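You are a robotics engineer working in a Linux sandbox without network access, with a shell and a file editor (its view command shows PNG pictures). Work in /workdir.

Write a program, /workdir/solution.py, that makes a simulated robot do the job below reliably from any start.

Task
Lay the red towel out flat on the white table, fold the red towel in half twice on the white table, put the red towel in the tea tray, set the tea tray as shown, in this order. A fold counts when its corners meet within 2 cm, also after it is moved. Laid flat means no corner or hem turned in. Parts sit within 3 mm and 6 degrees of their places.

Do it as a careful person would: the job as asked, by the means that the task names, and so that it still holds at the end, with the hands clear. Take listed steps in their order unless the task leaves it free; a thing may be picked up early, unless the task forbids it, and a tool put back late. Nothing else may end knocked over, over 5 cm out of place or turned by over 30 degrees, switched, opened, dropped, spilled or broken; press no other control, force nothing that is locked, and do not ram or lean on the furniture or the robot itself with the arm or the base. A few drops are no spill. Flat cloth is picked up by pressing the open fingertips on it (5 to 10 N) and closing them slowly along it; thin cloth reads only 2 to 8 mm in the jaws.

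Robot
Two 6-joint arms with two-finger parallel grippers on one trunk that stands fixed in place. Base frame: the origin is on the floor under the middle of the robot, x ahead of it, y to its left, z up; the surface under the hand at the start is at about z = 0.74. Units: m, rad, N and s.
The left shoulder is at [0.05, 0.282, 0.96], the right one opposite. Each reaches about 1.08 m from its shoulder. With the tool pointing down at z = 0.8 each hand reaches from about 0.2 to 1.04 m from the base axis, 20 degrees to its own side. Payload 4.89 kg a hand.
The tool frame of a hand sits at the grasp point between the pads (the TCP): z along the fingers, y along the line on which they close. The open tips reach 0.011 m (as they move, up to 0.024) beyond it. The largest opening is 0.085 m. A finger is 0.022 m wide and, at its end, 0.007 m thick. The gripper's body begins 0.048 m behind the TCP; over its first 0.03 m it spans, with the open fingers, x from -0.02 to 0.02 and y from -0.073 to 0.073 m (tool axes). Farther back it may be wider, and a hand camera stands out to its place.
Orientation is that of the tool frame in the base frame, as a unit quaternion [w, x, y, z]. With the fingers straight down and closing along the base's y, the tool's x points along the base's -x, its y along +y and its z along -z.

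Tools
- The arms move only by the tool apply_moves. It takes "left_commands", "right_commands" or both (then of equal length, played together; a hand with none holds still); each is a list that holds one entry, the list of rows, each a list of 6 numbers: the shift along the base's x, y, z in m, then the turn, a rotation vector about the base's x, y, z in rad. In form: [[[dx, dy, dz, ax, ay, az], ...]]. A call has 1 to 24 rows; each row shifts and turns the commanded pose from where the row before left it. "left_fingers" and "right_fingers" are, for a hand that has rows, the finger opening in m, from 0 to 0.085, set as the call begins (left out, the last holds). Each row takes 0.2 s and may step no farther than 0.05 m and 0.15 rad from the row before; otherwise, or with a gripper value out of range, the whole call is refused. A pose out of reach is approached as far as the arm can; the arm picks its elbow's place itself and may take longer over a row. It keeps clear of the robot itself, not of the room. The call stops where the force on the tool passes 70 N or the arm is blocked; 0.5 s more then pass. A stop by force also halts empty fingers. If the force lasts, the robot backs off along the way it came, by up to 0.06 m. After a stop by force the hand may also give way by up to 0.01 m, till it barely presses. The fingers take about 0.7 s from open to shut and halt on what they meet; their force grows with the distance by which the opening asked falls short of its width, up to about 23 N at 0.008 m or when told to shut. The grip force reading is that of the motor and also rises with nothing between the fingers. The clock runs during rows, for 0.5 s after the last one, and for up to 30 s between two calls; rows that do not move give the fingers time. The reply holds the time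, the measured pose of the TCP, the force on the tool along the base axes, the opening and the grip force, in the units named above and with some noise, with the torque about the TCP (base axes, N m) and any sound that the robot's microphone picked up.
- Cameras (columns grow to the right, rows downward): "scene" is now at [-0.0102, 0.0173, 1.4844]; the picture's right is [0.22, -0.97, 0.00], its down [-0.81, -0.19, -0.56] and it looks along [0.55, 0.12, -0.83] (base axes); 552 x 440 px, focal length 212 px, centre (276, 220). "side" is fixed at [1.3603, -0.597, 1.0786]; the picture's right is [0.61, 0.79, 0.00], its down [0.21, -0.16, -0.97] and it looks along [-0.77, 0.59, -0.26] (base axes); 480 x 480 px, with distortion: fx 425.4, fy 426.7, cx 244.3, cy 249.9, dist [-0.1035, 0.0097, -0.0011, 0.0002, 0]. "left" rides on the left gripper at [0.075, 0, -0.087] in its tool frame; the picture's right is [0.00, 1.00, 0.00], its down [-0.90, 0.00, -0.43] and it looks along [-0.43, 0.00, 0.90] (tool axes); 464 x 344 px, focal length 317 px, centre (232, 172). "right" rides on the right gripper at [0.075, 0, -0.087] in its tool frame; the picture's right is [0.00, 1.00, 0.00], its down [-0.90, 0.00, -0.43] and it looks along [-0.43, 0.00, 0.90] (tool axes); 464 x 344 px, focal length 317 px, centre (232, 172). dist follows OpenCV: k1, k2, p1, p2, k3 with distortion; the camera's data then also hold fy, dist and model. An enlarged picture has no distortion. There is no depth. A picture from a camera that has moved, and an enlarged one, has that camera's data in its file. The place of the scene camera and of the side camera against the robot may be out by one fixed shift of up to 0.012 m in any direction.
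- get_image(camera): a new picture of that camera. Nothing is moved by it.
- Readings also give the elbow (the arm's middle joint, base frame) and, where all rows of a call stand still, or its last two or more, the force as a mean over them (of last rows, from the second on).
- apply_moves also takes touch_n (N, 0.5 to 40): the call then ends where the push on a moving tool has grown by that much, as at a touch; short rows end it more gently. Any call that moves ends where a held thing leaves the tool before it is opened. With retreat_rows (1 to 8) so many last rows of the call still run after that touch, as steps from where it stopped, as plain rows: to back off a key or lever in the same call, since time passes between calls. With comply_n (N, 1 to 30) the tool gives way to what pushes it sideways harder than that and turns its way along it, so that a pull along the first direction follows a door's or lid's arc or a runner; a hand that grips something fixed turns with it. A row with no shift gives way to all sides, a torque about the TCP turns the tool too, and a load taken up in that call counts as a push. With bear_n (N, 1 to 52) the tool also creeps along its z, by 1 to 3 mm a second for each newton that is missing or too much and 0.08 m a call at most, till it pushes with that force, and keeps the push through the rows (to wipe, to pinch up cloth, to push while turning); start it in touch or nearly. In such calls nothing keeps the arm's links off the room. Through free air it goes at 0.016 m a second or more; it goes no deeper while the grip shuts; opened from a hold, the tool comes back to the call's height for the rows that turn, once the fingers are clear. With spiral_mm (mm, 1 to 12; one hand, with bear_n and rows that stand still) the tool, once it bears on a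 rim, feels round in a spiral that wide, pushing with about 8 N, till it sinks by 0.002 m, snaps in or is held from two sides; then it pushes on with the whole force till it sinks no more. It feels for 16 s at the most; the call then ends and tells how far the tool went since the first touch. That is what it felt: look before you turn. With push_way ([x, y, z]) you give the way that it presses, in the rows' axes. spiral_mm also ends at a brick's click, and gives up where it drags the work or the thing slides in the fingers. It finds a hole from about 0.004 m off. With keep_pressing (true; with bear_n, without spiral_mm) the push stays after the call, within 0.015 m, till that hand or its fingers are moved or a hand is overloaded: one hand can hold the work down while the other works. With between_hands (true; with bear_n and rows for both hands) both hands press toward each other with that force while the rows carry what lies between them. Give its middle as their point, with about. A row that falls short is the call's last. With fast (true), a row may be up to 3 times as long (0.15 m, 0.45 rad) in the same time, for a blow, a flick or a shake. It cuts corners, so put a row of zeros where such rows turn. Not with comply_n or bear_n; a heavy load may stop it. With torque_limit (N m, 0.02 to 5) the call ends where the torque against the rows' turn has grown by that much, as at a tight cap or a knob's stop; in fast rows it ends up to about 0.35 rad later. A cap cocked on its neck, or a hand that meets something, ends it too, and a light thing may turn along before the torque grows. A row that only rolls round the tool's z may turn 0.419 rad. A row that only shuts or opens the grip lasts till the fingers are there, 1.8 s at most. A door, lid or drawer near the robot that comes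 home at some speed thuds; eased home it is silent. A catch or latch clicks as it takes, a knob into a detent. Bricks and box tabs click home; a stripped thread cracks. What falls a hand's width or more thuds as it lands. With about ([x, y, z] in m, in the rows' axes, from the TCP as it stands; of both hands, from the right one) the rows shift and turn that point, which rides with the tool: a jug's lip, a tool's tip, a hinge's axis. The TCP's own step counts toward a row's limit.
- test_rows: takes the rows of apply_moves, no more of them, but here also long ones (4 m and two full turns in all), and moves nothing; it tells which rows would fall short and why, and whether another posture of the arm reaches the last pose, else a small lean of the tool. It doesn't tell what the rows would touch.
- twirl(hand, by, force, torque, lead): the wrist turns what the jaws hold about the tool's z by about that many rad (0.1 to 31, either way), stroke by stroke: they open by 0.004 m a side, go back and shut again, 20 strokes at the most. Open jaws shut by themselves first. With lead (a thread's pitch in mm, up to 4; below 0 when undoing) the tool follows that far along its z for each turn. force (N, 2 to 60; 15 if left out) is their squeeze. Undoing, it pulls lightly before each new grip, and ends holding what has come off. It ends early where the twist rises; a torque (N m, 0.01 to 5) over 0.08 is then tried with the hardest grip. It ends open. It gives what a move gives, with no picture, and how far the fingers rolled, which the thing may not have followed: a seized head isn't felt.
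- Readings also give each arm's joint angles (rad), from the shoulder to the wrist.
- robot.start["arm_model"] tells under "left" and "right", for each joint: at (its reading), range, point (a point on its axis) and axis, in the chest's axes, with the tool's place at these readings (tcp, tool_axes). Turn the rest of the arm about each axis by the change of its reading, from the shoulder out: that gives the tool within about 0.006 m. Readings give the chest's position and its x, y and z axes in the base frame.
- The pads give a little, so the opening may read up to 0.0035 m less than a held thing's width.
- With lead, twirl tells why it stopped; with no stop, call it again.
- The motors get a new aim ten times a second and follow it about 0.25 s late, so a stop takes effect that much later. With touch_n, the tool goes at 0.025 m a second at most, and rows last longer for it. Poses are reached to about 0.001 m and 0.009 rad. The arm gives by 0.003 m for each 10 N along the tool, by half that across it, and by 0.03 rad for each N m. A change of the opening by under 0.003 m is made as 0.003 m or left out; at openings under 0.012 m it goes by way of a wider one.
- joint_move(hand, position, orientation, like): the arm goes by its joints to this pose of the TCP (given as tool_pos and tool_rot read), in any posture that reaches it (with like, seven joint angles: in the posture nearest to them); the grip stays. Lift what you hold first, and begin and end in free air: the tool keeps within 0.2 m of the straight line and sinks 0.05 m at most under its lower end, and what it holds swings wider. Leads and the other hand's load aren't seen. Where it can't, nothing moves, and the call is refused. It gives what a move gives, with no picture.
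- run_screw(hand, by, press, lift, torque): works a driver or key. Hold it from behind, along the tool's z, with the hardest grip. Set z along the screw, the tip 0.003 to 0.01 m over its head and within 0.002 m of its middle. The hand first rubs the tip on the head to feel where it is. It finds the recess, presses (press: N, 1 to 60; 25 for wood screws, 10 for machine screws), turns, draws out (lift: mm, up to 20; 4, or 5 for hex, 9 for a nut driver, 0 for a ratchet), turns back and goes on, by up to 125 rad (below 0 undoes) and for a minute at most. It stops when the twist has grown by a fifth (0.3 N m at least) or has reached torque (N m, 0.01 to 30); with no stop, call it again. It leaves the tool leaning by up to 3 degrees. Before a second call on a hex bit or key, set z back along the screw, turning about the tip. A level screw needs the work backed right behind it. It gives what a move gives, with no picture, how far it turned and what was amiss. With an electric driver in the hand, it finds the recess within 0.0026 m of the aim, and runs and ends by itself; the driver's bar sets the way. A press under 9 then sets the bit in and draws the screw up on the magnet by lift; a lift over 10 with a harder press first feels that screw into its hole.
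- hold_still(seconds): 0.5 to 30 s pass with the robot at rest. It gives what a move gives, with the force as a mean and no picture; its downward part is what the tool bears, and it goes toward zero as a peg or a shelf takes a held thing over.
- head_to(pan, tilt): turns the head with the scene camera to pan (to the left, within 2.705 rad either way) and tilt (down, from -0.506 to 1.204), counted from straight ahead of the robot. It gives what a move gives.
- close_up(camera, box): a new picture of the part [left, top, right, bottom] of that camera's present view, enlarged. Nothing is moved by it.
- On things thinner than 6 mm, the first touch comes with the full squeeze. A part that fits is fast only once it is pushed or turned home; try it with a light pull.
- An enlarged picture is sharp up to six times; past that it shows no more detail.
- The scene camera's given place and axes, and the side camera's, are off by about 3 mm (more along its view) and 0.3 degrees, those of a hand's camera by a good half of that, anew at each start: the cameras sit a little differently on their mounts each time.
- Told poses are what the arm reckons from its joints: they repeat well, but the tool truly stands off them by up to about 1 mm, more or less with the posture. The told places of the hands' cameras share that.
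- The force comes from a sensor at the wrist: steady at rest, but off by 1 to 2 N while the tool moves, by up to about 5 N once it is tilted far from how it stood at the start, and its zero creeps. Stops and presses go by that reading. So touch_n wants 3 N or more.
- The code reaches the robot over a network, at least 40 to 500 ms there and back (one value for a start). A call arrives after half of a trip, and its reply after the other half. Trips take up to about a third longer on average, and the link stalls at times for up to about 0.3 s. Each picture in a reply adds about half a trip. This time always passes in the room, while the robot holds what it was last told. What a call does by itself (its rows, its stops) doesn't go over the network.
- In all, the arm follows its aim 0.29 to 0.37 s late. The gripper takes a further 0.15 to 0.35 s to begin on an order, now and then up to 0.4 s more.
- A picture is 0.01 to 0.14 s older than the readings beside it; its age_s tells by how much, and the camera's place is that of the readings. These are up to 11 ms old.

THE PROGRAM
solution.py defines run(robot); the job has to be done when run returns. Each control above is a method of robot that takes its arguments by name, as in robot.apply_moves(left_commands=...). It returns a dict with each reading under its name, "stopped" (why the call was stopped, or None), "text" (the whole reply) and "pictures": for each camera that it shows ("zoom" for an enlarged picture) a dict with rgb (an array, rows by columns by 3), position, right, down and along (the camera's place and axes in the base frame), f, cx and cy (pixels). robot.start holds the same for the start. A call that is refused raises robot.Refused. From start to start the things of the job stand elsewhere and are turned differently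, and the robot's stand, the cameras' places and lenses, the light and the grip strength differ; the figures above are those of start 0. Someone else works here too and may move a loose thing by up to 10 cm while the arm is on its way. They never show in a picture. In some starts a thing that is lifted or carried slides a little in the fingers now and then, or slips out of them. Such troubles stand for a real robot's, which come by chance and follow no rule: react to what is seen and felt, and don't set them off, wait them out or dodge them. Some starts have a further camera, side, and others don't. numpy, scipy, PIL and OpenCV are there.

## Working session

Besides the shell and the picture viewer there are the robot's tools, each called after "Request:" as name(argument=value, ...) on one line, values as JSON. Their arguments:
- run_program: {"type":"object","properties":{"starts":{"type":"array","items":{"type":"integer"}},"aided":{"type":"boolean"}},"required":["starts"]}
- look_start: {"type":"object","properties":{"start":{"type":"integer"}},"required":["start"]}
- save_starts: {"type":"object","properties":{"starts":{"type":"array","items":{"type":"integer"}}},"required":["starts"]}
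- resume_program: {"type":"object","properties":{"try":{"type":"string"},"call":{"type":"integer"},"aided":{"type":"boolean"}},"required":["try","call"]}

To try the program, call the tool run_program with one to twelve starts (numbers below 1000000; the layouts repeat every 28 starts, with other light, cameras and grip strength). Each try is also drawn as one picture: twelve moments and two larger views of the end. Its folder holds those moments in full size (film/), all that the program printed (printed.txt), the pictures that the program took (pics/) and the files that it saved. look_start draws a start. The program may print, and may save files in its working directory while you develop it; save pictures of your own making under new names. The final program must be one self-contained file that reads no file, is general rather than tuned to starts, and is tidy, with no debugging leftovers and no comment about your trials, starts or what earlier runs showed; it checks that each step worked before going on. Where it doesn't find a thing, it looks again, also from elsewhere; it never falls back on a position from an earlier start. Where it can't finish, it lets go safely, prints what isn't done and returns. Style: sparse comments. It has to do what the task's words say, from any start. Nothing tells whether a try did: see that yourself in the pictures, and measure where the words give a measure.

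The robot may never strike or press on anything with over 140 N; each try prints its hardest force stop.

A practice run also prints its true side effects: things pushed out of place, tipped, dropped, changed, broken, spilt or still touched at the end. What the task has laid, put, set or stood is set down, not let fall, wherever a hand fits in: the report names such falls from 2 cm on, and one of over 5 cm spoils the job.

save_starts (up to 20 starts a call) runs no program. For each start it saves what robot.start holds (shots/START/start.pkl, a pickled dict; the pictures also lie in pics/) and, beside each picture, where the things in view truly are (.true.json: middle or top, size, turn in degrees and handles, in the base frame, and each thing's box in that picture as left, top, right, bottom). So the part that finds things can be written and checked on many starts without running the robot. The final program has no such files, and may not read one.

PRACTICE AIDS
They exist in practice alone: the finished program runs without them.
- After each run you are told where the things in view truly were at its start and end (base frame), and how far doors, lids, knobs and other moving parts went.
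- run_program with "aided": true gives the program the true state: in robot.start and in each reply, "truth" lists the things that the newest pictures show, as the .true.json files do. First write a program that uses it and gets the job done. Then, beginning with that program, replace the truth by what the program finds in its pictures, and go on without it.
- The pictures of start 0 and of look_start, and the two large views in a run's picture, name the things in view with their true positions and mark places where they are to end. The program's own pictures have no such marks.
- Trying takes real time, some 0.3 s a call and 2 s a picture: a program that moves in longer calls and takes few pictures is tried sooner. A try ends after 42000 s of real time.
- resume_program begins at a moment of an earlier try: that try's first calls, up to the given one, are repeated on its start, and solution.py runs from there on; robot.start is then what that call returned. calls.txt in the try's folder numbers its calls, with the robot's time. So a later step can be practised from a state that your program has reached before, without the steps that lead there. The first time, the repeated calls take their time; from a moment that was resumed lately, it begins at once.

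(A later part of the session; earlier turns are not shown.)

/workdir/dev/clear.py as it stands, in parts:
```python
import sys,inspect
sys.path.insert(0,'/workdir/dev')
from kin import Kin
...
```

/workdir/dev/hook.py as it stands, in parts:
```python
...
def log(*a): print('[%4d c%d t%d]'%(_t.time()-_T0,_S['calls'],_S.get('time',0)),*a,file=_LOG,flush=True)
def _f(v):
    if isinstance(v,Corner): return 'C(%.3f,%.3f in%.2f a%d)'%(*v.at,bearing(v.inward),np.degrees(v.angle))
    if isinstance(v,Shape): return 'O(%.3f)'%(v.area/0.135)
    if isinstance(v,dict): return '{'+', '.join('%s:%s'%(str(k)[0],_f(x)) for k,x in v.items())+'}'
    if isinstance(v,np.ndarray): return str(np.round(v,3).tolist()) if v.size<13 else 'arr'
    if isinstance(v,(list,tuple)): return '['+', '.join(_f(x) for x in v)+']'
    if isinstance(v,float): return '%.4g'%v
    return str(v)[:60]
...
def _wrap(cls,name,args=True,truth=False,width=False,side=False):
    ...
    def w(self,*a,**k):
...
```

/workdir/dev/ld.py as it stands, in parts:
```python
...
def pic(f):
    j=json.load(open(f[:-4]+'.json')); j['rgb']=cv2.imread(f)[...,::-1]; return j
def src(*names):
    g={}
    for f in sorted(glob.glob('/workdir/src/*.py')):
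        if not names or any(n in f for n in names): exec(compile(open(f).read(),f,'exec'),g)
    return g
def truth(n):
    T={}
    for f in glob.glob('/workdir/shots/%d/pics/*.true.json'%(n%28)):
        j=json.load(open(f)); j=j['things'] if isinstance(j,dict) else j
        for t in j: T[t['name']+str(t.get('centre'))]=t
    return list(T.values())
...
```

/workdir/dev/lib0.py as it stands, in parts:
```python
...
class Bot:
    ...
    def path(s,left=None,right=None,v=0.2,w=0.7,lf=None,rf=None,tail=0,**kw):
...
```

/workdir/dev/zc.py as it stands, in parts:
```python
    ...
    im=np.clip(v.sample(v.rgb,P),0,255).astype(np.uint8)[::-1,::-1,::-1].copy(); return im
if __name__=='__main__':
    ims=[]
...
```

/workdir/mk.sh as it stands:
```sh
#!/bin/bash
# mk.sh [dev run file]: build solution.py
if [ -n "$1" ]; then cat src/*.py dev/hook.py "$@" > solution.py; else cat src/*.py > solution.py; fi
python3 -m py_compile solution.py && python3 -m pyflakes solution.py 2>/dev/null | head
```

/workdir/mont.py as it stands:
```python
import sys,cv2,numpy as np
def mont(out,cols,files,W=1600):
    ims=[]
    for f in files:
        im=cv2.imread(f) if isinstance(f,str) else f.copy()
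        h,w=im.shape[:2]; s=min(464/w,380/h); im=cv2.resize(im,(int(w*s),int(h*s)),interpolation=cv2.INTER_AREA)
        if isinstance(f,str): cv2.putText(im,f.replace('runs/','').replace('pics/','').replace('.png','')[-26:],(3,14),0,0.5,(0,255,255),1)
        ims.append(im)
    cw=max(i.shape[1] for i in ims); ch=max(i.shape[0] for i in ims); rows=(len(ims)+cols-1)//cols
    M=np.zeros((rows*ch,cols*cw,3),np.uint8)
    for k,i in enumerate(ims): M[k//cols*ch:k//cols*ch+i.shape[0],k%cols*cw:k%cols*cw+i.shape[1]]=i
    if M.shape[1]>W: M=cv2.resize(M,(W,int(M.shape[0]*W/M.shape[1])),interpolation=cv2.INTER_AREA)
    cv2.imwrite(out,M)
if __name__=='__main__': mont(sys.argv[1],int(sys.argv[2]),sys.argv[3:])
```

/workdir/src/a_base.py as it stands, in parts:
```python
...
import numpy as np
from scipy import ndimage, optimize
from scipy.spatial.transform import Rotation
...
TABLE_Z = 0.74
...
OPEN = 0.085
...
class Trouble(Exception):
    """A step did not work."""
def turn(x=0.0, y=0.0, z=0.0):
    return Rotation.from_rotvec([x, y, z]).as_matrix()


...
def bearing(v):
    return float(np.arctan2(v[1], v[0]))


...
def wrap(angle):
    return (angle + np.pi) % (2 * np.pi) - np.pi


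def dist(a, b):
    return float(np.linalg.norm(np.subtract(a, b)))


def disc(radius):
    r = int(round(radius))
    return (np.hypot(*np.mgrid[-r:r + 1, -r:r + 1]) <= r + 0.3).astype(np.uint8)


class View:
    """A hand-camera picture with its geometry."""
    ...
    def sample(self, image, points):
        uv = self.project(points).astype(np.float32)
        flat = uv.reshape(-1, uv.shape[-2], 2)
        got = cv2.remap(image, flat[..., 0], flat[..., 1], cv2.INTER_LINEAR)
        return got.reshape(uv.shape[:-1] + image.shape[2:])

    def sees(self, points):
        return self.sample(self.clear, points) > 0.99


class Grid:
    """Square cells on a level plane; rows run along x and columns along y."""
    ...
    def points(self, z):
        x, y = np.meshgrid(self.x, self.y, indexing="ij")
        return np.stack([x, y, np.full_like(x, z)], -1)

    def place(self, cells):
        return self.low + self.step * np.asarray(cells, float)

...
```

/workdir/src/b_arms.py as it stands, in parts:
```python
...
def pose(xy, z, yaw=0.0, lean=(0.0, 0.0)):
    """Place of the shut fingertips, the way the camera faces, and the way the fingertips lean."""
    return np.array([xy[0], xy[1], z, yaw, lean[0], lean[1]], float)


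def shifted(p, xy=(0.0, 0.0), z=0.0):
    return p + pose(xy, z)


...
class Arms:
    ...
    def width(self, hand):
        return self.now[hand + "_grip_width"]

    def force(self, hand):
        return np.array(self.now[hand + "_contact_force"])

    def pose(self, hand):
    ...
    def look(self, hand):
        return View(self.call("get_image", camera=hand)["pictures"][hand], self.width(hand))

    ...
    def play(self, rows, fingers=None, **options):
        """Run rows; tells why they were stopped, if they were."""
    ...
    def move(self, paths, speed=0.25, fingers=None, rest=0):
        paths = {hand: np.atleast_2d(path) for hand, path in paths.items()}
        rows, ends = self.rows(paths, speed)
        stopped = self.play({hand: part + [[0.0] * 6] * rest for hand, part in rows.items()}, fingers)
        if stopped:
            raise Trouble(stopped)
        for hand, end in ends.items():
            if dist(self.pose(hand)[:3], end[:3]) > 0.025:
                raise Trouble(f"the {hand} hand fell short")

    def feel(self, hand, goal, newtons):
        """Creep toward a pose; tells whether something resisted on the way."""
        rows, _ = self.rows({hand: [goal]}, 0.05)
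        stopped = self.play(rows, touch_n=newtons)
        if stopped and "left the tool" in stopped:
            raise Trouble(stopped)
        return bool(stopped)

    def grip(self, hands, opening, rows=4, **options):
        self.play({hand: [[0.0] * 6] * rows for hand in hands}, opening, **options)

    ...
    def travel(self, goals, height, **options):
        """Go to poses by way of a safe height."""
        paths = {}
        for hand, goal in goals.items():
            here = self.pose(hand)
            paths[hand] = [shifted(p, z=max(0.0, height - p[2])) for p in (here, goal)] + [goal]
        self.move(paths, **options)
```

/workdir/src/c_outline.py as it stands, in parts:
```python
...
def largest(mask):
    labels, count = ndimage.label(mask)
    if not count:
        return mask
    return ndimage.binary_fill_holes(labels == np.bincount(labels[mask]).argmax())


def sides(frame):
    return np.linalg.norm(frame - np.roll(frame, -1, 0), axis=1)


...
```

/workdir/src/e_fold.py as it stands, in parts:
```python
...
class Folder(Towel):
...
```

View /workdir/v/m1.png

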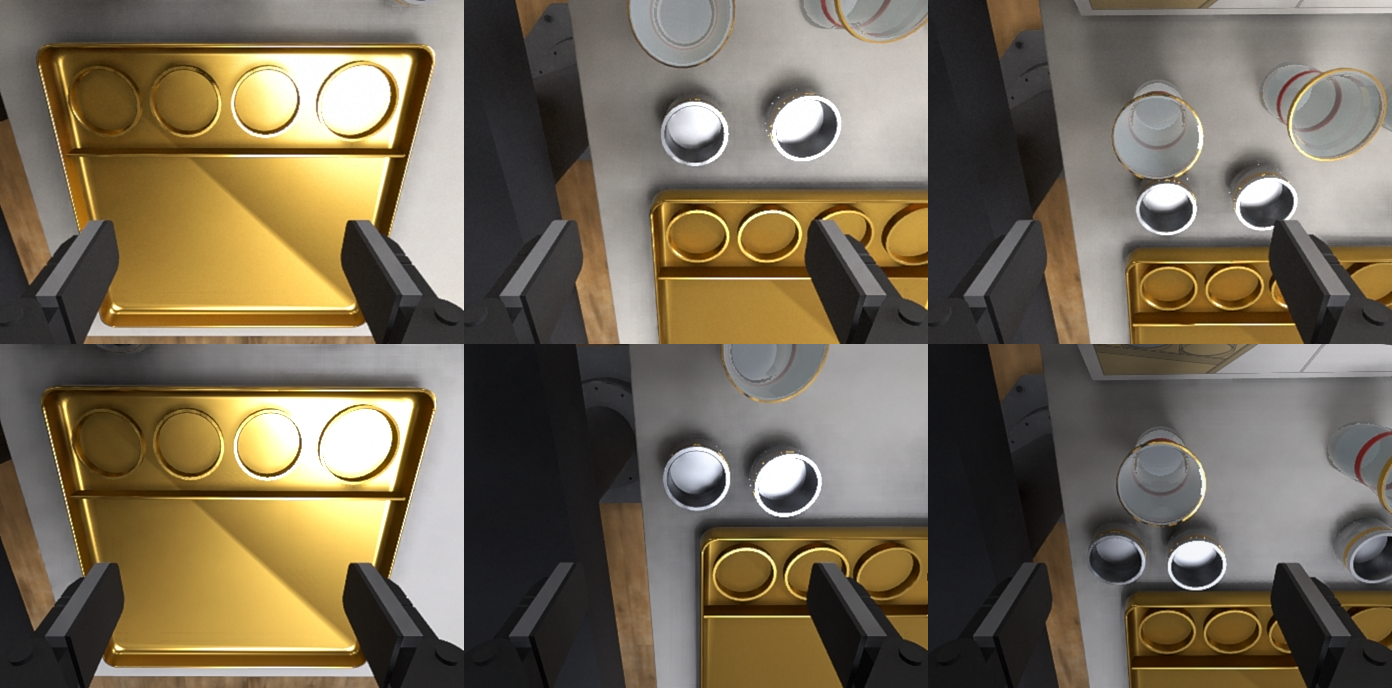

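```bash
cd /workdir && cat > dev/tea0.py <<'E'
import sys,pickle; sys.path.insert(0,'/workdir/dev')
from ld import *
g=src(); globals().update(g)
from scipy import signal
def edges(view,grid,z):
    P=grid.points(z); im=np.sqrt(view.sample(view.rgb,P)+20)
    gx,gy=(ndimage.gaussian_filter(im,(0.8,0.8,0),order=o) for o in((1,0,0),(0,1,0)))
    e=((gx+1j*gy)**2).sum(2)/((gx**2+gy**2).sum(2)+0.015)
    return e*ndimage.binary_erosion(view.sees(P),iterations=3)
def circ(e,r,step):
    n=int(r/step)+4; i,j=np.mgrid[-n:n+1,-n:n+1]; w=np.exp(-0.5*((np.hypot(i,j)-r/step)/0.7)**2)
    return signal.fftconvolve(e,w/w.sum()*np.exp(-2j*np.arctan2(j,i)),'same').real
if __name__=='__main__':
  res={}
  for n in(0,3,5,14,19):
    fs=sorted(glob.glob('/workdir/runs/030_start%d/pics/*_right.png'%n)); V=[View(pic(f)) for f in fs[2:]]
    T=[t for t in truth(n) if any(k in t['name'] for k in('holder','glass','shaker'))]
    T+=[dict(name='ring',centre=[0.395+d,0.006,0.75]) for d in(-0.105,-0.04,0.025)]+[dict(name='big ring',centre=[0.494,0.006,0.75])]
    for t in T:
        c=np.array(t['centre'][:2]); grid=Grid(c-0.045,c+0.0451,0.001); zs=np.arange(0.74,0.83,0.002); rs=np.arange(0.004,0.037,0.001)
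        vs=[v for v in V if v.sees(np.array([[[*(c+d),z] for d in((.03,0),(-.03,0),(0,.03),(0,-.03)) for z in(0.74,t['centre'][2]*2-0.74)]])).all()]
        if len(vs)<2: continue
        S=np.zeros((len(zs),len(rs)))
        for a,z in enumerate(zs):
            if z>t['centre'][2]*2-0.73: break
            e=sum(edges(v,grid,z) for v in vs)/len(vs)
            for b,r in enumerate(rs): S[a,b]=circ(e,r,0.001)[43:48,43:48].max()
        res.setdefault(t['name'],[]).append(S)
  ims=[]
  for k,v in res.items():
    S=np.mean(v,0); m=(S==ndimage.maximum_filter(S,5))&(S>0.3)
    print(k,len(v),sorted([(round(S[a,b],2),round(zs[a],3),round(rs[b],3)) for a,b in np.argwhere(m)],reverse=True)[:6].__repr__().replace('np.float64',''))
    ims.append(cv2.resize(cv2.applyColorMap((np.clip(S[::-1],0,1)*255).astype(np.uint8),cv2.COLORMAP_JET),None,fx=6,fy=8,interpolation=0))
  cv2.imwrite('/workdir/v/m1.png',np.hstack(ims))
E
time python3 dev/tea0.py
```

```text
glass holder 15 [((0.8), (0.766), (0.023)), ((0.58), (0.748), (0.017)), ((0.5), (0.752), (0.03))]
gold-rimmed tea glass 14 [((0.83), (0.818), (0.024)), ((0.66), (0.788), (0.019)), ((0.44), (0.746), (0.018)), ((0.39), (0.76), (0.022)), ((0.34), (0.764), (0.013))]
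sugar shaker 4 [((0.71), (0.786), (0.025)), ((0.58), (0.802), (0.005)), ((0.52), (0.764), (0.027)), ((0.45), (0.75), (0.034)), ((0.3), (0.81), (0.01))]
ring 15 [((0.82), (0.752), (0.027))]
big ring 5 [((0.91), (0.75), (0.031))]
real	0m39.765s
user	0m39.253s
sys	0m0.191s
```

View /workdir/v/m1.png

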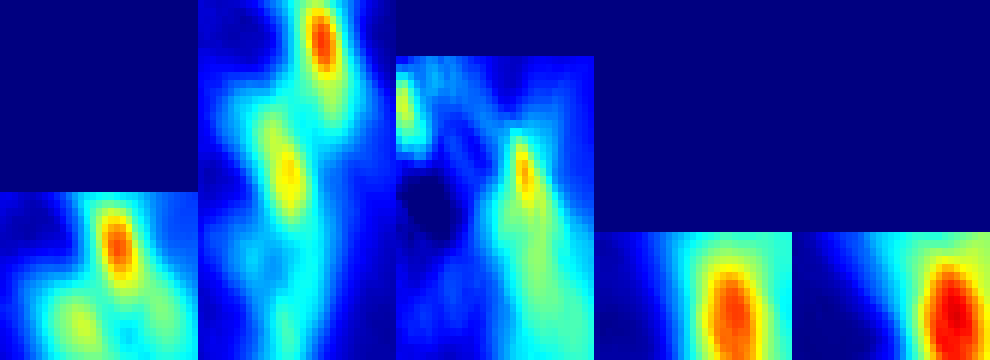

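```bash
cd /workdir && cat > src/f_tea.py <<'E'


# ---------------------------------------------------------------- seeing the tea set

Kind = namedtuple("Kind", "name circles radius tall hold")  # circles: (height, radius) of its plainest edges
Thing = namedtuple("Thing", "kind at")
HOLDER = Kind("glass holder", ((0.028, 0.0227),), 0.024, 0.03, 0.010)
GLASS = Kind("tea glass", ((0.079, 0.024),), 0.025, 0.08, 0.05)
SHAKER = Kind("sugar shaker", ((0.046, 0.025), (0.062, 0.005)), 0.028, 0.064, 0.019)
RING = Kind("ring", ((0.008, 0.027),), 0.029, 0.01, None)
WIDE_RING = RING._replace(circles=((0.008, 0.031),))
TRAY, TRAY_FLOOR, TRAY_TOP = 0.29, TABLE_Z + 0.004, TABLE_Z + 0.024
RINGS = np.array([[-0.105, 0.101], [-0.04, 0.101], [0.025, 0.101], [0.099, 0.101]])  # from the tray's middle
TOWEL_BAY = np.array([0.0, -0.043])


def likeness(views, kind, grid, base):
    """For each cell, how well the edges in the views run along the circles of a thing standing there."""
    total = 0.0
    for height, radius in kind.circles:
        points = grid.points(base + height)
        edges, count = 0.0, 0.0
        for view in views:
            image = np.sqrt(view.sample(view.rgb, points) + 20)
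            gx, gy = (ndimage.gaussian_filter(image, (0.8, 0.8, 0), order=o) for o in ((1, 0, 0), (0, 1, 0)))
            sees = ndimage.binary_erosion(view.sees(points), iterations=3)
            edges = edges + sees * ((gx + 1j * gy) ** 2).sum(2) / ((gx ** 2 + gy ** 2).sum(2) + 0.015)
            count = count + sees
        reach = int(radius / grid.step) + 4
        i, j = np.mgrid[-reach:reach + 1, -reach:reach + 1]
        ring = np.exp(-(np.hypot(i, j) - radius / grid.step) ** 2)
        kernel = ring / ring.sum() * np.exp(-2j * np.arctan2(j, i))
        total = total + signal.fftconvolve(edges / np.maximum(count, 0.6 * len(views)), kernel, "same").real
    return total / len(kind.circles)


def peak(score, grid):
    """The place and the value of a score's summit."""
    top = np.array(np.unravel_index(score.argmax(), score.shape))
    low = np.maximum(top - 3, 0)
    patch = score[low[0]:top[0] + 4, low[1]:top[1] + 4]
    return grid.place(low + ndimage.center_of_mass(np.maximum(patch - score.max() + 0.15, 0))), score.max()


def find_things(views, grid):
    scores = {kind: likeness(views, kind, grid, TABLE_Z + 0.002) for kind in (HOLDER, GLASS, SHAKER)}
    cells, things = grid.points(0)[..., :2], []
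    while len(things) < 9:
        kind = max(scores, key=lambda k: scores[k].max())
        at, score = peak(scores[kind], grid)
        if score < 0.4:
            break
        things.append(Thing(kind, at))
        for other in scores.values():
            other[np.linalg.norm(cells - at, axis=2) < 0.04] = 0
    return things


def find_tray(views, grid):
    """The middle of the golden square and the bearing of one of its sides."""
    points = grid.points(TRAY_TOP)
    votes = 0
    for view in views:
        r, g, b = np.moveaxis(view.sample(view.rgb, points), 2, 0)
        votes = votes + view.sees(points) * np.where((g - b > 0.28 * (r + 20)) & (g > 0.6 * r), 1, -1)
    mask = largest(cv2.morphologyEx((votes > 0).astype(np.uint8), cv2.MORPH_OPEN, disc(1)) > 0)
    if mask.sum() * grid.step ** 2 < 0.01:
        raise Trouble("the tray is not in sight")
    box = cv2.boxPoints(cv2.minAreaRect(grid.place(np.argwhere(mask)).astype(np.float32))).astype(float)
    if abs(sides(box) - TRAY).max() > 0.025:
        raise Trouble("the tray is not in full view")
    return box.mean(0), bearing(box[1] - box[0])


# ---------------------------------------------------------------- setting the tray

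Job = namedtuple("Job", "kind ring seat base")  # base: the height at which the part then stands
JOBS = ([Job(HOLDER, k, RING, TRAY_FLOOR) for k in range(3)]
        + [Job(GLASS, k, HOLDER, TRAY_FLOOR + 0.003) for k in range(3)] + [Job(SHAKER, 3, WIDE_RING, TRAY_FLOOR)])
OVER_ALL = TABLE_Z + 0.11


def off_line(point, a, b):
    share = np.clip((point - a) @ (b - a) / max(dist(a, b) ** 2, 1e-9), 0, 1)
    return dist(point, a + share * (b - a))


class TeaSet:
    """The right hand's work at the tray."""

    def __init__(self, arms, edge):
        self.arms, self.edge = arms, edge
        self.middle = self.angle = None
        self.things = []
        self.bias = np.zeros(2)  # of the hand camera, at yaw 0
        self.done = []

    def on_tray(self, offset, angle=None):
        return self.middle + turn(z=self.angle if angle is None else angle)[:2, :2] @ offset

    def survey(self, aside=0.0):
        """Find the tray and the parts in views from three places."""
        arms, views = self.arms, []
        arms.travel({"left": pose((0.85, 0.3), 1.1, lean=(0.3, 0))}, 0.9, fingers=OPEN)
        for x in (0.56, 0.42, 0.32):
            spot = pose((x + aside, self.edge + 0.43 - abs(aside)), 1.01 + abs(aside), -1.35)
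            arms.travel({"right": spot}, 0.95, fingers=OPEN, rest=1)
            views.append(arms.look("right"))
        grid = Grid((0.2, self.edge), (0.8, self.edge + 0.58), 0.001)
        self.middle, angle = find_tray(views, grid)
        angles = wrap(angle + np.arange(4) * np.pi / 2)
        if self.angle is None:
            rings = ndimage.maximum_filter(likeness(views, RING, grid, TRAY_FLOOR), 21)
            self.angle = max(angles, key=lambda a: grid.at(rings, [self.on_tray(r, a) for r in RINGS[:3]]).sum())
        self.angle = min(angles, key=lambda a: abs(wrap(a - self.angle)))
        self.things = find_things(views, grid)

    def take_stock(self):
        for aside in (0.0, 0.05):
            try:
                return self.survey(aside)
            except Trouble as trouble:
                print("Looking again:", trouble)
        return self.survey(-0.04)

    def pinpoint(self, kind, at, base, yaw):
        """The exact middle of a thing, from a look straight over it."""
        for _ in range(2):
            self.arms.travel({"right": pose(at, max(OVER_ALL, base + kind.tall + 0.055), yaw)}, OVER_ALL,
                             fingers=OPEN, rest=2)
            grid = Grid(at - 0.055, at + 0.055, 0.001)
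            found, score = peak(likeness([self.arms.look("right")], kind, grid, base), grid)
            found -= turn(z=yaw)[:2, :2] @ self.bias
            if score < 0.4:
                raise Trouble(f"the {kind.name} is not where it was")
            if dist(found, at) < 0.012:
                break
            at = found
        return found

    def calibrate(self):
        """Find the hand camera's error from two opposite looks at one ring."""
        self.bias = np.zeros(2)
        back, front = (self.pinpoint(RING, self.on_tray(RINGS[2]), TRAY_FLOOR, yaw) for yaw in (np.pi, 0.0))
        if dist(back, front) > 0.016:
            raise Trouble("two looks at a ring disagree")
        self.bias = (front - back) / 2

    def roomy_yaw(self, kind, at, base):
        """The yaw at which the fingers around a part keep clearest of its neighbours."""

        def room(yaw):
            least = 0.012
            for other in self.things:
                rise = TABLE_Z + other.kind.tall + 0.005 - base - kind.hold
                if rise > 0 and dist(other.at, at) > 0.02:
                    hand = np.interp(rise, (0.02, 0.045, 0.07), (0.012, 0.018, 0.022)), \
                        kind.radius + np.interp(rise, (0.02, 0.045, 0.07), (0.018, 0.036, 0.046))
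                    beyond = abs((other.at - at) @ turn(z=yaw)[:2, :2]) - hand
                    least = min(least, np.linalg.norm(np.maximum(beyond, 0)) - other.kind.radius)
            return least - 0.002 * abs(yaw - 0.2 * (at[0] < 0.3))

        return max(np.arange(-0.6, 2.6, 0.1), key=room)

    def carry_height(self, kind, start, goal):
        """The least height of a part's foot on the way between two places."""
        height = TRAY_TOP + 0.02
        for other in self.things:
            gap, top = off_line(other.at, start, goal) - other.kind.radius, TABLE_Z + other.kind.tall + 0.008
            if dist(other.at, start) > 0.02 and gap < 0.08:
                height = max(height, top + 0.008 if gap < kind.radius + 0.015 else top - kind.hold - 0.01)
        return height

    def holding(self, kind):
        if not -0.008 < self.arms.width("right") - 2 * kind.radius < 0.004:
            raise Trouble(f"the {kind.name} is not in the fingers")

    def pick(self, part):
        arms, kind = self.arms, part.kind
        yaw = self.roomy_yaw(kind, part.at, TABLE_Z)
        at = self.pinpoint(kind, part.at, TABLE_Z, yaw)
        arms.grip(["right"], 2 * kind.radius + 0.014, 1)
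        arms.move({"right": pose(at, max(OVER_ALL - 0.02, TABLE_Z + kind.tall + 0.02), yaw)}, 0.15)
        if arms.feel("right", pose(at, TABLE_Z + kind.hold, yaw), 5):
            raise Trouble(f"the fingers met something at the {kind.name}")
        arms.grip(["right"], 0.0, 4)
        self.holding(kind)
        return at

    def set_down(self, kind, at, base, rim, yaw):
        """Lower the held part past a rim till it stands; tells whether it got down to its base."""
        arms = self.arms

        def lack():
            return arms.pose("right")[2] - kind.hold - base

        arms.move({"right": pose(at, rim + kind.hold + 0.008, yaw)}, 0.1, rest=1)
        self.holding(kind)
        arms.feel("right", pose(at, base + kind.hold - 0.006, yaw), 4, 0.012)
        if lack() > 0.004 and rim > base:
            arms.grip(["right"], None, 4, bear_n=8, spiral_mm=4)
        return lack() < 0.004

    def release(self):
        arms = self.arms
        arms.grip(["right"], min(arms.width("right") + 0.011, OPEN), 3)
        arms.move({"right": shifted(arms.pose("right"), z=0.03)}, 0.08)

    def carry(self, kind, start, goal, yaw):
        here = self.arms.pose("right")
        z = self.carry_height(kind, start, goal) + kind.hold
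        self.arms.move({"right": [pose(here, z, here[3]), pose(goal, z, yaw)]}, 0.12)
        self.holding(kind)

    def bring(self, job):
        kind, seat = job.kind, self.on_tray(RINGS[job.ring])
        taken = [self.on_tray(RINGS[other.ring]) for other in self.done if other.kind == kind]
        free = [t for t in self.things if t.kind == kind and all(dist(t.at, at) > 0.02 for at in taken)]
        if not free:
            raise Trouble(f"no {kind.name} is in sight")
        part = min(free, key=lambda t: dist(t.at, seat) + 2 * abs(t.at[1] - seat[1]))
        yaw = wrap(2 * self.angle) / 2
        seat = self.pinpoint(job.seat, seat, TRAY_FLOOR, yaw)
        start = self.pick(part)
        self.things = [t for t in self.things if t is not part]
        self.carry(kind, start, seat, yaw)
        if not self.set_down(kind, seat, job.base, TRAY_FLOOR + job.seat.tall, yaw):
            yaw = self.roomy_yaw(kind, start, TABLE_Z)
            self.carry(kind, seat, start, yaw)
            self.set_down(kind, start, TABLE_Z, TABLE_Z, yaw)
            raise Trouble(f"the {kind.name} did not go into its place")
        self.release()
        self.things.append(Thing(kind, seat))
        if dist(self.pinpoint(kind, seat, job.base, yaw), seat) > 0.003:
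            raise Trouble(f"the {kind.name} is off its place")

    def set_tray(self):
        self.take_stock()
        self.calibrate()
        for job in JOBS:
            for _ in range(4):
                try:
                    self.bring(job)
                    self.done.append(job)
                    break
                except Trouble as trouble:
                    print("Trying again:", trouble)
                    self.release()
                    self.take_stock()
            else:
                raise Trouble(f"a {job.kind.name} is not in its place")
E
python3 - <<'E'
s=open('/workdir/src/a_base.py').read()
s=s.replace("from scipy import ndimage, optimize","from scipy import ndimage, optimize, signal")
open('/workdir/src/a_base.py','w').write(s)
s=open('/workdir/src/b_arms.py').read()
s=s.replace("def feel(self, hand, goal, newtons):","def feel(self, hand, goal, newtons, speed=0.05):").replace("self.rows({hand: [goal]}, 0.05)","self.rows({hand: [goal]}, speed)")
old=s[s.index("        rows, ends = self.rows(paths, speed)"):s.index("        for hand, end in ends.items():")]
new='''        for _ in range(2):
            rows, ends = self.rows(paths, speed)
            stopped = self.play({hand: part + [[0.0] * 6] * rest for hand, part in rows.items()}, fingers)
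            if not (stopped and "in row 1 " in stopped and "left the tool" in stopped):
                break
        if stopped:
            raise Trouble(stopped)
'''
s=s.replace(old,new)
open('/workdir/src/b_arms.py','w').write(s)
E
cat >> dev/hook.py <<'E'
def _near(kind,at):
    c=[t for t in _S['truth'] or [] if kind.name in t['name']]
    if not c: return ''
    t=min(c,key=lambda t:dist(t['centre'][:2],at)); return 'err(%.1f,%.1f) z%.3f t%s'%(*(1000*(at-t['centre'][:2])),t['foot_top_z'][0],t['tilt'])
if 'TeaSet' in globals():
    _pk0=peak
    def peak(s,g):
        r=_pk0(s,g); _S['sc']=_S.get('sc',[])+[round(float(r[1]),2)]; return r
    _pp=TeaSet.pinpoint
    def _pp2(self,kind,at,base,yaw):
        try: r=_pp(self,kind,at,base,yaw)
        except Trouble as e: log('! pin',e,_S['sc'][-1],_near(kind,at)); raise
        log('pin',kind.name,'(%.4f,%.4f) moved %.1f yaw %.1f sc'%(*r,1000*dist(r,at),yaw),_S['sc'][-1],_near(kind,r)); return r
    TeaSet.pinpoint=_pp2
    _sv=TeaSet.survey
    def _sv2(self,*a):
        _S['sc']=[]
        try: _sv(self,*a)
        except Trouble as e: log('! TEA survey',e); raise
        log('TEA tray',_f(self.middle),'%.3f'%self.angle,''.join(t.kind.name.split()[1][0] for t in self.things),_S['sc'])
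        log('   ',[_near(t.kind,t.at) for t in self.things])
    TeaSet.survey=_sv2
    _sd=TeaSet.set_down
    def _sd2(self,kind,at,base,rim,yaw):
        r=_sd(self,kind,at,base,rim,yaw); a=self.arms; p=a.pose('right')
        log('down',r,'lack %.1f off %s'%(1000*(p[2]-kind.hold-base),_f((1000*(p[:2]-at)).round(1))),'F',_f(a.force('right')),'w',a.width('right')); return r
    TeaSet.set_down=_sd2
    _wrap(TeaSet,'bring',args=False); _wrap(TeaSet,'pick',args=False,width=True)
    _call1=Arms.call
    def _c1(self,tool,**a):
        r=_call1(self,tool,**a)
        if 'spiral_mm' in a: log('SPIRAL',r['stopped'],r['text'][:200].replace('\n',' '))
        return r
    Arms.call=_c1
E
cat > dev/r8.py <<'E'
def run(robot):
    arms=Arms(robot); t=Folder(arms); t.survey()
    tea=TeaSet(arms,t.edge)
    try: tea.set_tray(); log('TEA DONE',_f(tea.bias*1000))
    except Trouble as e: log('END',e)
    tea.take_stock()
E
./mk.sh dev/r8.py; cat > /tmp/t.py <<'E'
import sys,time; sys.path.insert(0,'/workdir/dev')
from ld import *
globals().update(src())
for n in(0,2,3,5,14,19):
    fs=sorted(glob.glob('/workdir/runs/030_start%d/pics/*_right.png'%n)); V=[View(pic(fs[k])) for k in(2,5)]
    e=-0.331 if n==2 else -0.281; grid=Grid((0.2,e),(0.8,e+0.58),0.001); t0=time.time()
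    try: print(n,find_tray(V,grid))
    except Trouble as x: print(x)
    T=truth(n)
    print([(t.kind.name[-5:],round(1000*min(dist(u['centre'][:2],t.at) for u in T if t.kind.name in u['name']))) for t in find_things(V,grid)],time.time()-t0)
E
python3 /tmp/t.py
```

```text
0 (array([ 0.39449996, -0.09650002]), -1.5707963267948966)
[('older', 3), ('glass', 1), ('older', 3), ('glass', 2), ('glass', 2), ('older', 2), ('older', 115), ('older', 99), ('haker', 2)] 1.027381181716919
the tray is not in full view
[('glass', 1), ('glass', 1), ('older', 1), ('older', 120), ('older', 1), ('glass', 1), ('older', 93), ('older', 1), ('haker', 2)] 0.9537732601165771
3 (array([ 0.39399999, -0.098     ]), 0.0)
[('older', 1), ('glass', 1), ('glass', 1), ('older', 2), ('glass', 2), ('older', 0), ('older', 112), ('older', 114), ('older', 112)] 0.9593346118927002
5 (array([ 0.393 , -0.0985]), 0.0)
[('glass', 4), ('older', 1), ('older', 0), ('glass', 1), ('glass', 2), ('older', 1), ('older', 98), ('glass', 140), ('glass', 189)] 1.0235638618469238
14 (array([ 0.39249998, -0.09449999]), 0.0)
[('older', 1), ('glass', 1), ('glass', 1), ('glass', 1), ('older', 1), ('older', 2), ('older', 97), ('older', 87), ('older', 122)] 1.0143864154815674
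19 (array([ 0.39399999, -0.09649999]), 0.0)
[('older', 1), ('glass', 0), ('older', 1), ('glass', 1), ('older', 1), ('glass', 2), ('haker', 1), ('older', 93), ('older', 103)] 1.0395567417144775
```

```bash
cd /workdir && python3 - <<'E'
s=open('src/f_tea.py').read()
old=s[s.index("def find_things"):s.index("    cells, things = grid")]
new='''def golden(r, g, b):
    return (g - b > 0.28 * (r + 20)) & (g > 0.6 * r)


def teal(r, g, b):
    return np.minimum(g, b) > 1.3 * r + 6


def share(views, grid, z, colour):
    """For each cell, the share of the views that see it in a colour."""
    points = grid.points(z)
    sees = [view.sees(points) for view in views]
    hits = [seen & colour(*np.moveaxis(view.sample(view.rgb, points), 2, 0)) for view, seen in zip(views, sees)]
    return (np.sum(hits, 0) / np.maximum(np.sum(sees, 0), 1)).astype(np.float32)


def find_things(views, grid):
    scores = {kind: likeness(views, kind, grid, TABLE_Z + 0.002) for kind in (HOLDER, GLASS, SHAKER)}
    body = np.minimum(cv2.blur(share(views, grid, TABLE_Z + 0.03, teal), (61, 61)), 0.1) * 3
    scores[SHAKER] += 2 * body - 0.3
    scores[HOLDER] -= 0.5 * cv2.blur(share(views, grid, TABLE_Z + 0.03, golden), (31, 31))
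'''
s=s.replace(old,new)
old=s[s.index("    points = grid.points(TRAY_TOP)"):s.index("    if mask.sum() * grid.step")]
new='''    mask = largest(cv2.morphologyEx((share(views, grid, TRAY_TOP, golden) > 0.6).astype(np.uint8),
                                    cv2.MORPH_OPEN, disc(1)) > 0)
'''
s=s.replace(old,new)
s=s.replace('''    share = np.clip((point - a) @ (b - a) / max(dist(a, b) ** 2, 1e-9), 0, 1)
    return dist(point, a + share * (b - a))''','''    along = np.clip((point - a) @ (b - a) / max(dist(a, b) ** 2, 1e-9), 0, 1)
    return dist(point, a + along * (b - a))''')
open('src/f_tea.py','w').write(s)
E
python3 /tmp/t.py; ./mk.sh dev/r8.py
```

```text
0 (array([ 0.39449996, -0.09650002]), -1.5707963267948966)
[('haker', 2), ('older', 3), ('glass', 1), ('older', 3), ('glass', 2), ('glass', 2), ('older', 2), ('glass', 185), ('glass', 142)] 1.1843783855438232
the tray is not in full view
[('glass', 1), ('glass', 1), ('older', 1), ('older', 1), ('glass', 1), ('older', 1), ('haker', 2), ('glass', 145), ('glass', 153)] 1.131425142288208
3 (array([ 0.39399999, -0.098     ]), 0.0)
[('haker', 3), ('older', 1), ('glass', 1), ('glass', 1), ('older', 2), ('glass', 2), ('older', 0), ('glass', 151), ('glass', 132)] 1.1167094707489014
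5 (array([ 0.393 , -0.0985]), 0.0)
[('glass', 4), ('older', 1), ('older', 0), ('glass', 1), ('glass', 2), ('haker', 2), ('older', 1), ('glass', 140), ('glass', 189)] 1.111375093460083
14 (array([ 0.39249998, -0.09449999]), 0.0)
[('older', 1), ('glass', 1), ('glass', 1), ('glass', 1), ('older', 1), ('haker', 3), ('older', 2), ('glass', 65), ('glass', 100)] 1.0946803092956543
19 (array([ 0.39399999, -0.09649999]), 0.0)
[('older', 1), ('haker', 1), ('glass', 0), ('older', 1), ('glass', 1), ('older', 1), ('glass', 2), ('haker', 297), ('glass', 137)] 1.0821552276611328
```

```bash
cd /workdir && python3 - <<'E'
s=open('src/f_tea.py').read()
s=s.replace("    while len(things) < 9:\n","    while scores:\n")
s=s.replace("""        things.append(Thing(kind, at))
        for other in scores.values():""","""        things.append(Thing(kind, at))
        if sum(t.kind == kind for t in things) == COUNT[kind]:
            del scores[kind]
        for other in scores.values():""")
s=s.replace("for kind in (HOLDER, GLASS, SHAKER)}\n    body","for kind in COUNT}\n    body")
s=s.replace("TRAY, TRAY_FLOOR, TRAY_TOP =","COUNT = {HOLDER: 3, GLASS: 3, SHAKER: 1}\nTRAY, TRAY_FLOOR, TRAY_TOP =")
open('src/f_tea.py','w').write(s)
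E
./mk.sh dev/r8.py
```

```text
(no output)
```

Request:
run_program(starts=[0,2], aided=true)

```text
start 0: the program crashed; ended at 247 s after 141 calls; force stops 0; side effects: none; picture: runs/058_start0/film.png
truly, at the start (base frame, m): red towel middle [0.93, -0.049, 0.768], its own corners [[0.955, -0.044, 0.741], [1.036, -0.049, 0.741], [0.87, -0.022, 0.755], [0.772, -0.105, 0.743]], 17% lying open; white table top [0.87, 0.085, 0.74], turned 0.0 degrees; tea tray top [0.395, -0.138, 0.744], turned 0.0 degrees; glass holder middle [0.287, 0.107, 0.755], turned 26.0 degrees; gold-rimmed tea glass middle [0.281, 0.184, 0.78], turned -85.0 degrees; glass holder middle [0.367, 0.111, 0.755], turned -7.0 degrees; gold-rimmed tea glass middle [0.378, 0.196, 0.78], turned -30.0 degrees; glass holder middle [0.515, 0.098, 0.755], turned 3.0 degrees; gold-rimmed tea glass middle [0.469, 0.184, 0.78], turned 67.0 degrees; sugar shaker middle [0.591, 0.19, 0.772], turned -4.0 degrees; tea tray leaflet middle [0.44, 0.344, 0.873], turned 0.0 degrees; tea tray middle [0.395, -0.095, 0.752], turned 0.0 degrees; upholstery button middle [0.52, 0.5, 0.806], turned 90.0 degrees; button press lever middle [0.375, 0.582, 1.125], turned to -0.0 degrees (shut 0.0, open 80.0); upholstery button middle [0.52, 0.545, 0.806], turned 90.0 degrees; button press ram middle [0.36, 0.55, 0.896], slid to 0.0 (shut 0.0, open 0.042)
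truly, at the end (base frame, m): red towel middle [0.93, -0.049, 0.768], its own corners [[0.955, -0.044, 0.741], [1.036, -0.049, 0.741], [0.87, -0.022, 0.755], [0.772, -0.105, 0.743]], 17% lying open; white table top [0.87, 0.085, 0.74], turned 0.0 degrees; tea tray top [0.395, -0.138, 0.744], turned 0.0 degrees; glass holder middle [0.291, 0.006, 0.759], turned -31.0 degrees; gold-rimmed tea glass middle [0.291, 0.007, 0.789], turned -96.0 degrees; glass holder middle [0.355, 0.006, 0.759], turned -46.0 degrees; gold-rimmed tea glass middle [0.421, 0.007, 0.789], turned -30.0 degrees; glass holder middle [0.421, 0.006, 0.759], turned 14.0 degrees; gold-rimmed tea glass middle [0.356, 0.007, 0.789], turned 68.0 degrees; sugar shaker middle [0.493, 0.005, 0.776], turned -3.0 degrees; tea tray leaflet middle [0.44, 0.344, 0.873], turned 0.0 degrees; tea tray middle [0.395, -0.095, 0.752], turned 0.0 degrees; fixings tray middle [0.66, 0.57, 0.82], turned 90.0 degrees
truly, parts that move: button press lever turns from 0 (shut) to 80 (open) degrees: -0 at the start, -0 to -0 on the way, -0 at the end; button press ram slides from 0 (shut) to 42 (open) mm: 0 at the start, 0 to 0 on the way, 0 at the end
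Looking again: the tray is not in full view
Looking again: the tray is not in full view
Traceback (most recent call last):
  File "solution.py", line 1258, in run
    tea.take_stock()
    ~~~~~~~~~~~~~~^^
  File "solution.py", line 993, in take_stock
    return self.survey(-0.04)
           ~~~~~~~~~~~^^^^^^^
  File "solution.py", line 1236, in _sv2
    try: _sv(self,*a)
         ~~~^^^^^^^^^
  File "solution.py", line 979, in survey
    self.middle, angle = find_tray(views, grid)
                         ~~~~~~~~~^^^^^^^^^^^^^
  File "solution.py", line 940, in find_tray
    raise Trouble("the tray is not in full view")
<run_path>.Trouble: the tray is not in full view

start 2: the program ran to its end; ended at 238 s after 128 calls; force stops 0; side effects: none; picture: runs/058_start2/film.png
truly, at the start (base frame, m): red towel middle [0.93, -0.099, 0.768], its own corners [[0.955, -0.094, 0.741], [1.036, -0.099, 0.741], [0.87, -0.072, 0.755], [0.772, -0.155, 0.743]], 17% lying open; white table top [0.87, 0.035, 0.74], turned 0.0 degrees; tea tray top [0.395, -0.188, 0.744], turned 0.0 degrees; glass holder middle [0.251, 0.057, 0.755], turned -169.0 degrees; gold-rimmed tea glass middle [0.256, 0.137, 0.78], turned 135.0 degrees; glass holder middle [0.344, 0.059, 0.755], turned -13.0 degrees; gold-rimmed tea glass middle [0.34, 0.137, 0.78], turned -141.0 degrees; glass holder middle [0.415, 0.14, 0.755], turned -179.0 degrees; gold-rimmed tea glass middle [0.523, 0.148, 0.78], turned -92.0 degrees; sugar shaker middle [0.516, 0.071, 0.772], turned 171.0 degrees; hex nut middle [0.686, 0.458, 0.809], turned 93.0 degrees; hex nut middle [0.642, 0.46, 0.809], turned 89.0 degrees; hex nut middle [0.686, 0.495, 0.809], turned 92.0 degrees; hex nut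 middle [0.64, 0.493, 0.809], turned 90.0 degrees; fixings tray middle [0.66, 0.52, 0.82], turned 90.0 degrees; hex nut middle [0.685, 0.53, 0.809], turned 92.0 degrees
truly, at the end (base frame, m): red towel middle [0.93, -0.099, 0.768], its own corners [[0.955, -0.094, 0.741], [1.036, -0.099, 0.741], [0.87, -0.072, 0.755], [0.772, -0.155, 0.743]], 17% lying open; white table top [0.87, 0.035, 0.74], turned 0.0 degrees; tea tray top [0.395, -0.188, 0.744], turned 0.0 degrees; glass holder middle [0.251, 0.057, 0.755], turned -169.0 degrees; gold-rimmed tea glass middle [0.257, 0.141, 0.78], turned 135.0 degrees; glass holder middle [0.344, 0.059, 0.755], turned -13.0 degrees; gold-rimmed tea glass middle [0.34, 0.137, 0.78], turned -141.0 degrees; glass holder middle [0.415, 0.14, 0.755], turned -179.0 degrees; gold-rimmed tea glass middle [0.523, 0.148, 0.78], turned -92.0 degrees; sugar shaker middle [0.516, 0.071, 0.772], turned 171.0 degrees; tea tray leaflet middle [0.44, 0.298, 0.873], turned -1.0 degrees; hex nut middle [0.686, 0.458, 0.809], turned 93.0 degrees; tea tray middle [0.395, -0.145, 0.752], turned 0.0 degrees; hex nut middle [0.686, 0.495, 0.809], turned 92.0 degrees; hex nut middle [0.642, 0.46, 0.809], turned 89.0 degrees; hex nut middle [0.685, 0.53, 0.809], turned 92.0 degrees
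truly, parts that move: button press lever turns from 0 (shut) to 80 (open) degrees: -0 at the start, -0 to -0 on the way, -0 at the end
Looking again: the tray is not in full view
Trying again: the fingers met something at the glass holder
Looking again: the tray is not in full view
Trying again: the fingers met something at the glass holder
Looking again: the tray is not in full view
Trying again: the fingers met something at the glass holder
Looking again: the tray is not in full view
Trying again: the fingers met something at the glass holder
Looking again: the tray is not in full view
Looking again: the tray is not in full view
```

```bash
cd /workdir && for d in runs/058_*; do echo $d; cut -c1-200 $d/log.txt | tail -n +2 | head -50; done
```

```text
runs/058_start0
[  14 c9 t13] TEA tray [0.393, -0.09] 0.005 hhgghgs [0.91, 0.88, 0.86, 0.84, 0.82, 0.78, 0.7]
[  14 c9 t13]     ['err(-1.8,2.7) z0.740 t0', 'err(-0.5,2.7) z0.740 t0', 'err(-1.9,1.9) z0.740 t0', 'err(-1.8,1.6) z0.740 t0', 'err(-1.7,2.6) z0.740 t0', 'err(-0.8,2.0) z0.740 t0', 'err(-0.7,1.5) z0.7
[  25 c12 t24] pin ring (0.4198,0.0076) moved 4.2 yaw 3.1 sc 0.87 
[  31 c15 t32] pin ring (0.4202,0.0055) moved 6.3 yaw 0.0 sc 0.96 
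[  34 c17 t34] pin ring (0.2897,0.0063) moved 4.7 yaw 0.0 sc 0.95 
[  37 c19 t38] pin glass holder (0.2865,0.1085) moved 1.2 yaw 1.0 sc 0.87 err(-0.5,1.5) z0.740 t0
[  46 c23 t47] < pick [0.286, 0.109] w 0.0852 0.0480 
[  56 c26 t54] down True lack 0.1 off [0.9, 0.7] F [0.3, 0.4, 0.8] w 0.048
[  60 c30 t59] pin glass holder (0.2897,0.0074) moved 1.1 yaw 0.0 sc 0.94 err(-1.3,1.4) z0.744 t0
[  62 c32 t62] pin ring (0.3554,0.0065) moved 5.2 yaw 0.0 sc 0.96 
[  64 c34 t65] pin glass holder (0.3659,0.1129) moved 0.9 yaw 0.7 sc 0.89 err(-1.1,1.9) z0.740 t0
[  69 c38 t74] < pick [0.366, 0.113] w 0.0852 0.0468 
[  77 c41 t81] down True lack 0.3 off [-0.2, 0.1] F [-0.1, -0.1, 0.2] w 0.0468
[  81 c45 t86] pin glass holder (0.3538,0.0074) moved 1.8 yaw 0.0 sc 0.94 err(-1.2,1.4) z0.744 t0
[  82 c47 t88] pin ring (0.4206,0.0067) moved 5.4 yaw 0.0 sc 0.96 
[  85 c49 t91] pin glass holder (0.5142,0.0992) moved 1.9 yaw -0.2 sc 0.93 err(-0.8,1.2) z0.740 t0
[  90 c53 t100] < pick [0.514, 0.099] w 0.0852 0.0464 
[  97 c56 t107] down True lack -0.4 off [-0.3, 0.1] F [-0.5, 0.3, 0.3] w 0.0464
[ 101 c60 t112] pin glass holder (0.4202,0.0077) moved 1.1 yaw 0.0 sc 0.93 err(-0.8,1.7) z0.744 t0
[ 103 c62 t114] pin glass holder (0.2900,0.0070) moved 4.3 yaw 0.0 sc 0.94 err(-1.0,1.0) z0.744 t0
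[ 105 c64 t117] pin tea glass (0.2800,0.1854) moved 0.7 yaw 0.2 sc 0.8 err(-1.0,1.4) z0.740 t0
[ 110 c68 t125] < pick [0.28, 0.185] w 0.0852 0.0492 
[ 117 c71 t133] down True lack 2.2 off [0.3, 0.7] F [0.0, -0.3, 1.3] w 0.0492
[ 121 c75 t138] pin tea glass (0.2918,0.0079) moved 2.0 yaw 0.0 sc 0.78 err(0.8,0.9) z0.749 t0
[ 123 c77 t140] pin glass holder (0.3545,0.0077) moved 3.7 yaw 0.0 sc 0.92 err(-0.5,1.7) z0.744 t0
[ 125 c79 t143] pin tea glass (0.4676,0.1855) moved 0.4 yaw -0.0 sc 0.81 err(-1.4,1.5) z0.740 t0
[ 130 c83 t151] < pick [0.468, 0.186] w 0.0852 0.0480 
[ 138 c86 t161] down True lack 1.7 off [0.7, 0.3] F [0.3, -0.4, 0.5] w 0.048
[ 142 c90 t165] pin tea glass (0.3562,0.0080) moved 1.7 yaw 0.0 sc 0.75 err(0.2,1.0) z0.749 t0
[ 144 c92 t168] pin glass holder (0.4206,0.0077) moved 4.5 yaw 0.0 sc 0.91 err(-0.4,1.7) z0.744 t0
[ 146 c94 t170] pin tea glass (0.3762,0.1973) moved 0.6 yaw -0.0 sc 0.81 err(-1.8,1.3) z0.740 t0
[ 151 c98 t178] < pick [0.376, 0.197] w 0.0852 0.0484 
[ 160 c101 t187] down True lack 2.2 off [-0.3, 0.4] F [0.1, -0.7, 0.4] w 0.0484
[ 164 c105 t192] pin tea glass (0.4213,0.0081) moved 0.8 yaw 0.0 sc 0.74 err(0.3,1.1) z0.749 t0
[ 167 c107 t195] pin ring (0.4929,0.0066) moved 5.1 yaw 0.0 sc 0.9 
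[ 169 c109 t198] pin sugar shaker (0.5909,0.1913) moved 0.7 yaw -0.0 sc 0.58 err(-0.1,1.3) z0.740 t0
[ 175 c113 t206] < pick [0.591, 0.191] w 0.0852 0.0556 
[ 182 c116 t213] down True lack 1.5 off [-0.3, -0.4] F [-0.7, -0.1, -1.1] w 0.0556
[ 185 c120 t218] pin sugar shaker (0.4932,0.0069) moved 0.4 yaw 0.0 sc 0.7 err(0.2,1.9) z0.744 t0
[ 185 c120 t218] TEA DONE [0.198, -1.063]
[ 192 c127 t228] ! TEA survey the tray is not in full view
[ 199 c134 t237] ! TEA survey the tray is not in full view
[ 206 c141 t246] ! TEA survey the tray is not in full view
runs/058_start2
[  15 c9 t16] ! TEA survey the tray is not in full view
[  26 c16 t27] TEA tray [0.396, -0.143] 0.000 hhghsgg [0.76, 0.74, 0.6, 0.5, 0.49, 0.44, 0.42]
[  26 c16 t27]     ['err(2.3,1.2) z0.740 t0', 'err(2.2,0.5) z0.740 t0', 'err(1.5,-1.7) z0.740 t0', 'err(0.9,-0.5) z0.740 t0', 'err(2.5,-0.9) z0.740 t0', 'err(-36.2,-154.3) z0.740 t0', 'err(18.6,-156.6
[  36 c19 t39] pin ring (0.4196,-0.0454) moved 3.9 yaw 3.1 sc 0.82 
[  43 c22 t47] pin ring (0.4214,-0.0445) moved 2.5 yaw 0.0 sc 0.96 
[  46 c24 t50] pin ring (0.2902,-0.0445) moved 2.8 yaw 0.0 sc 0.95 
[  49 c26 t53] pin glass holder (0.2501,0.0568) moved 3.3 yaw -0.2 sc 0.94 err(-0.9,-0.2) z0.740 t0
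[  55 c29 t61] ! pick the fingers met something at the glass holder
[  55 c29 t61] ! bring the fingers met something at the glass holder
[  65 c38 t76] ! TEA survey the tray is not in full view
[  73 c45 t87] TEA tray [0.396, -0.143] 0.000 hhghsgg [0.74, 0.71, 0.61, 0.49, 0.48, 0.48, 0.42]
[  73 c45 t87]     ['err(1.9,0.9) z0.740 t0', 'err(2.0,0.3) z0.740 t0', 'err(1.1,-1.5) z0.740 t0', 'err(0.6,-0.5) z0.740 t0', 'err(2.2,-0.8) z0.740 t0', 'err(-36.9,-155.3) z0.740 t0', 'err(16.8,-157.3
[  77 c47 t92] pin ring (0.2900,-0.0447) moved 2.9 yaw 0.0 sc 0.96 
[  79 c49 t95] pin glass holder (0.2500,0.0569) moved 3.0 yaw -0.2 sc 0.94 err(-1.0,-0.1) z0.740 t0
[  83 c52 t103] ! pick the fingers met something at the glass holder
[  83 c52 t103] ! bring the fingers met something at the glass holder
[  93 c61 t118] ! TEA survey the tray is not in full view
[ 101 c68 t129] TEA tray [0.396, -0.143] 0.000 hhghgg [0.77, 0.76, 0.61, 0.49, 0.43, 0.4, 0.01]
[ 101 c68 t129]     ['err(2.4,0.9) z0.740 t0', 'err(2.3,0.3) z0.740 t0', 'err(1.2,-1.5) z0.740 t0', 'err(103.7,-72.2) z0.740 t0', 'err(-36.8,-155.1) z0.740 t0', 'err(17.5,-155.1) z0.740 t0']
[ 104 c70 t135] pin ring (0.2902,-0.0446) moved 3.0 yaw 0.0 sc 0.96 
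[ 106 c72 t138] pin glass holder (0.2498,0.0566) moved 3.6 yaw -0.2 sc 0.94 err(-1.2,-0.4) z0.740 t0
[ 111 c75 t145] ! pick the fingers met something at the glass holder
[ 111 c75 t145] ! bring the fingers met something at the glass holder
[ 121 c84 t160] ! TEA survey the tray is not in full view
[ 129 c91 t171] TEA tray [0.396, -0.143] 0.000 hhgshgg [0.79, 0.71, 0.61, 0.5, 0.47, 0.46, 0.43]
[ 129 c91 t171]     ['err(2.2,1.0) z0.740 t0', 'err(3.1,0.2) z0.740 t0', 'err(1.5,-1.5) z0.740 t0', 'err(2.6,-0.9) z0.740 t0', 'err(1.3,-0.6) z0.740 t0', 'err(-36.7,-154.4) z0.740 t0', 'err(17.1,-156.
[ 133 c93 t177] pin ring (0.2901,-0.0446) moved 2.9 yaw 0.0 sc 0.96 
[ 135 c95 t180] pin glass holder (0.2497,0.0570) moved 4.4 yaw -0.2 sc 0.94 err(-1.3,-0.0) z0.740 t0
[ 140 c98 t187] ! pick the fingers met something at the glass holder
[ 140 c98 t187] ! bring the fingers met something at the glass holder
[ 150 c107 t202] ! TEA survey the tray is not in full view
[ 160 c114 t213] TEA tray [0.396, -0.143] 0.000 hhghsgg [0.8, 0.73, 0.61, 0.48, 0.47, 0.46, 0.4]
[ 160 c114 t213]     ['err(1.8,1.2) z0.740 t0', 'err(2.1,0.1) z0.740 t0', 'err(1.2,-1.6) z0.740 t0', 'err(1.1,-0.8) z0.740 t0', 'err(2.4,-0.8) z0.740 t0', 'err(-37.2,-155.4) z0.740 t0', 'err(16.9,-157
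[ 160 c114 t213] END a glass holder is not in its place
[ 169 c121 t225] ! TEA survey the tray is not in full view
[ 177 c128 t236] TEA tray [0.397, -0.143] 0.000 hhghgg [0.76, 0.7, 0.59, 0.48, 0.48, 0.41, 0.01]
[ 177 c128 t236]     ['err(2.2,1.2) z0.740 t0', 'err(2.3,0.2) z0.740 t0', 'err(1.3,-1.6) z0.740 t0', 'err(103.7,-72.0) z0.740 t0', 'err(-36.8,-154.7) z0.740 t0', 'err(17.4,-157.4) z0.740 t0']
```

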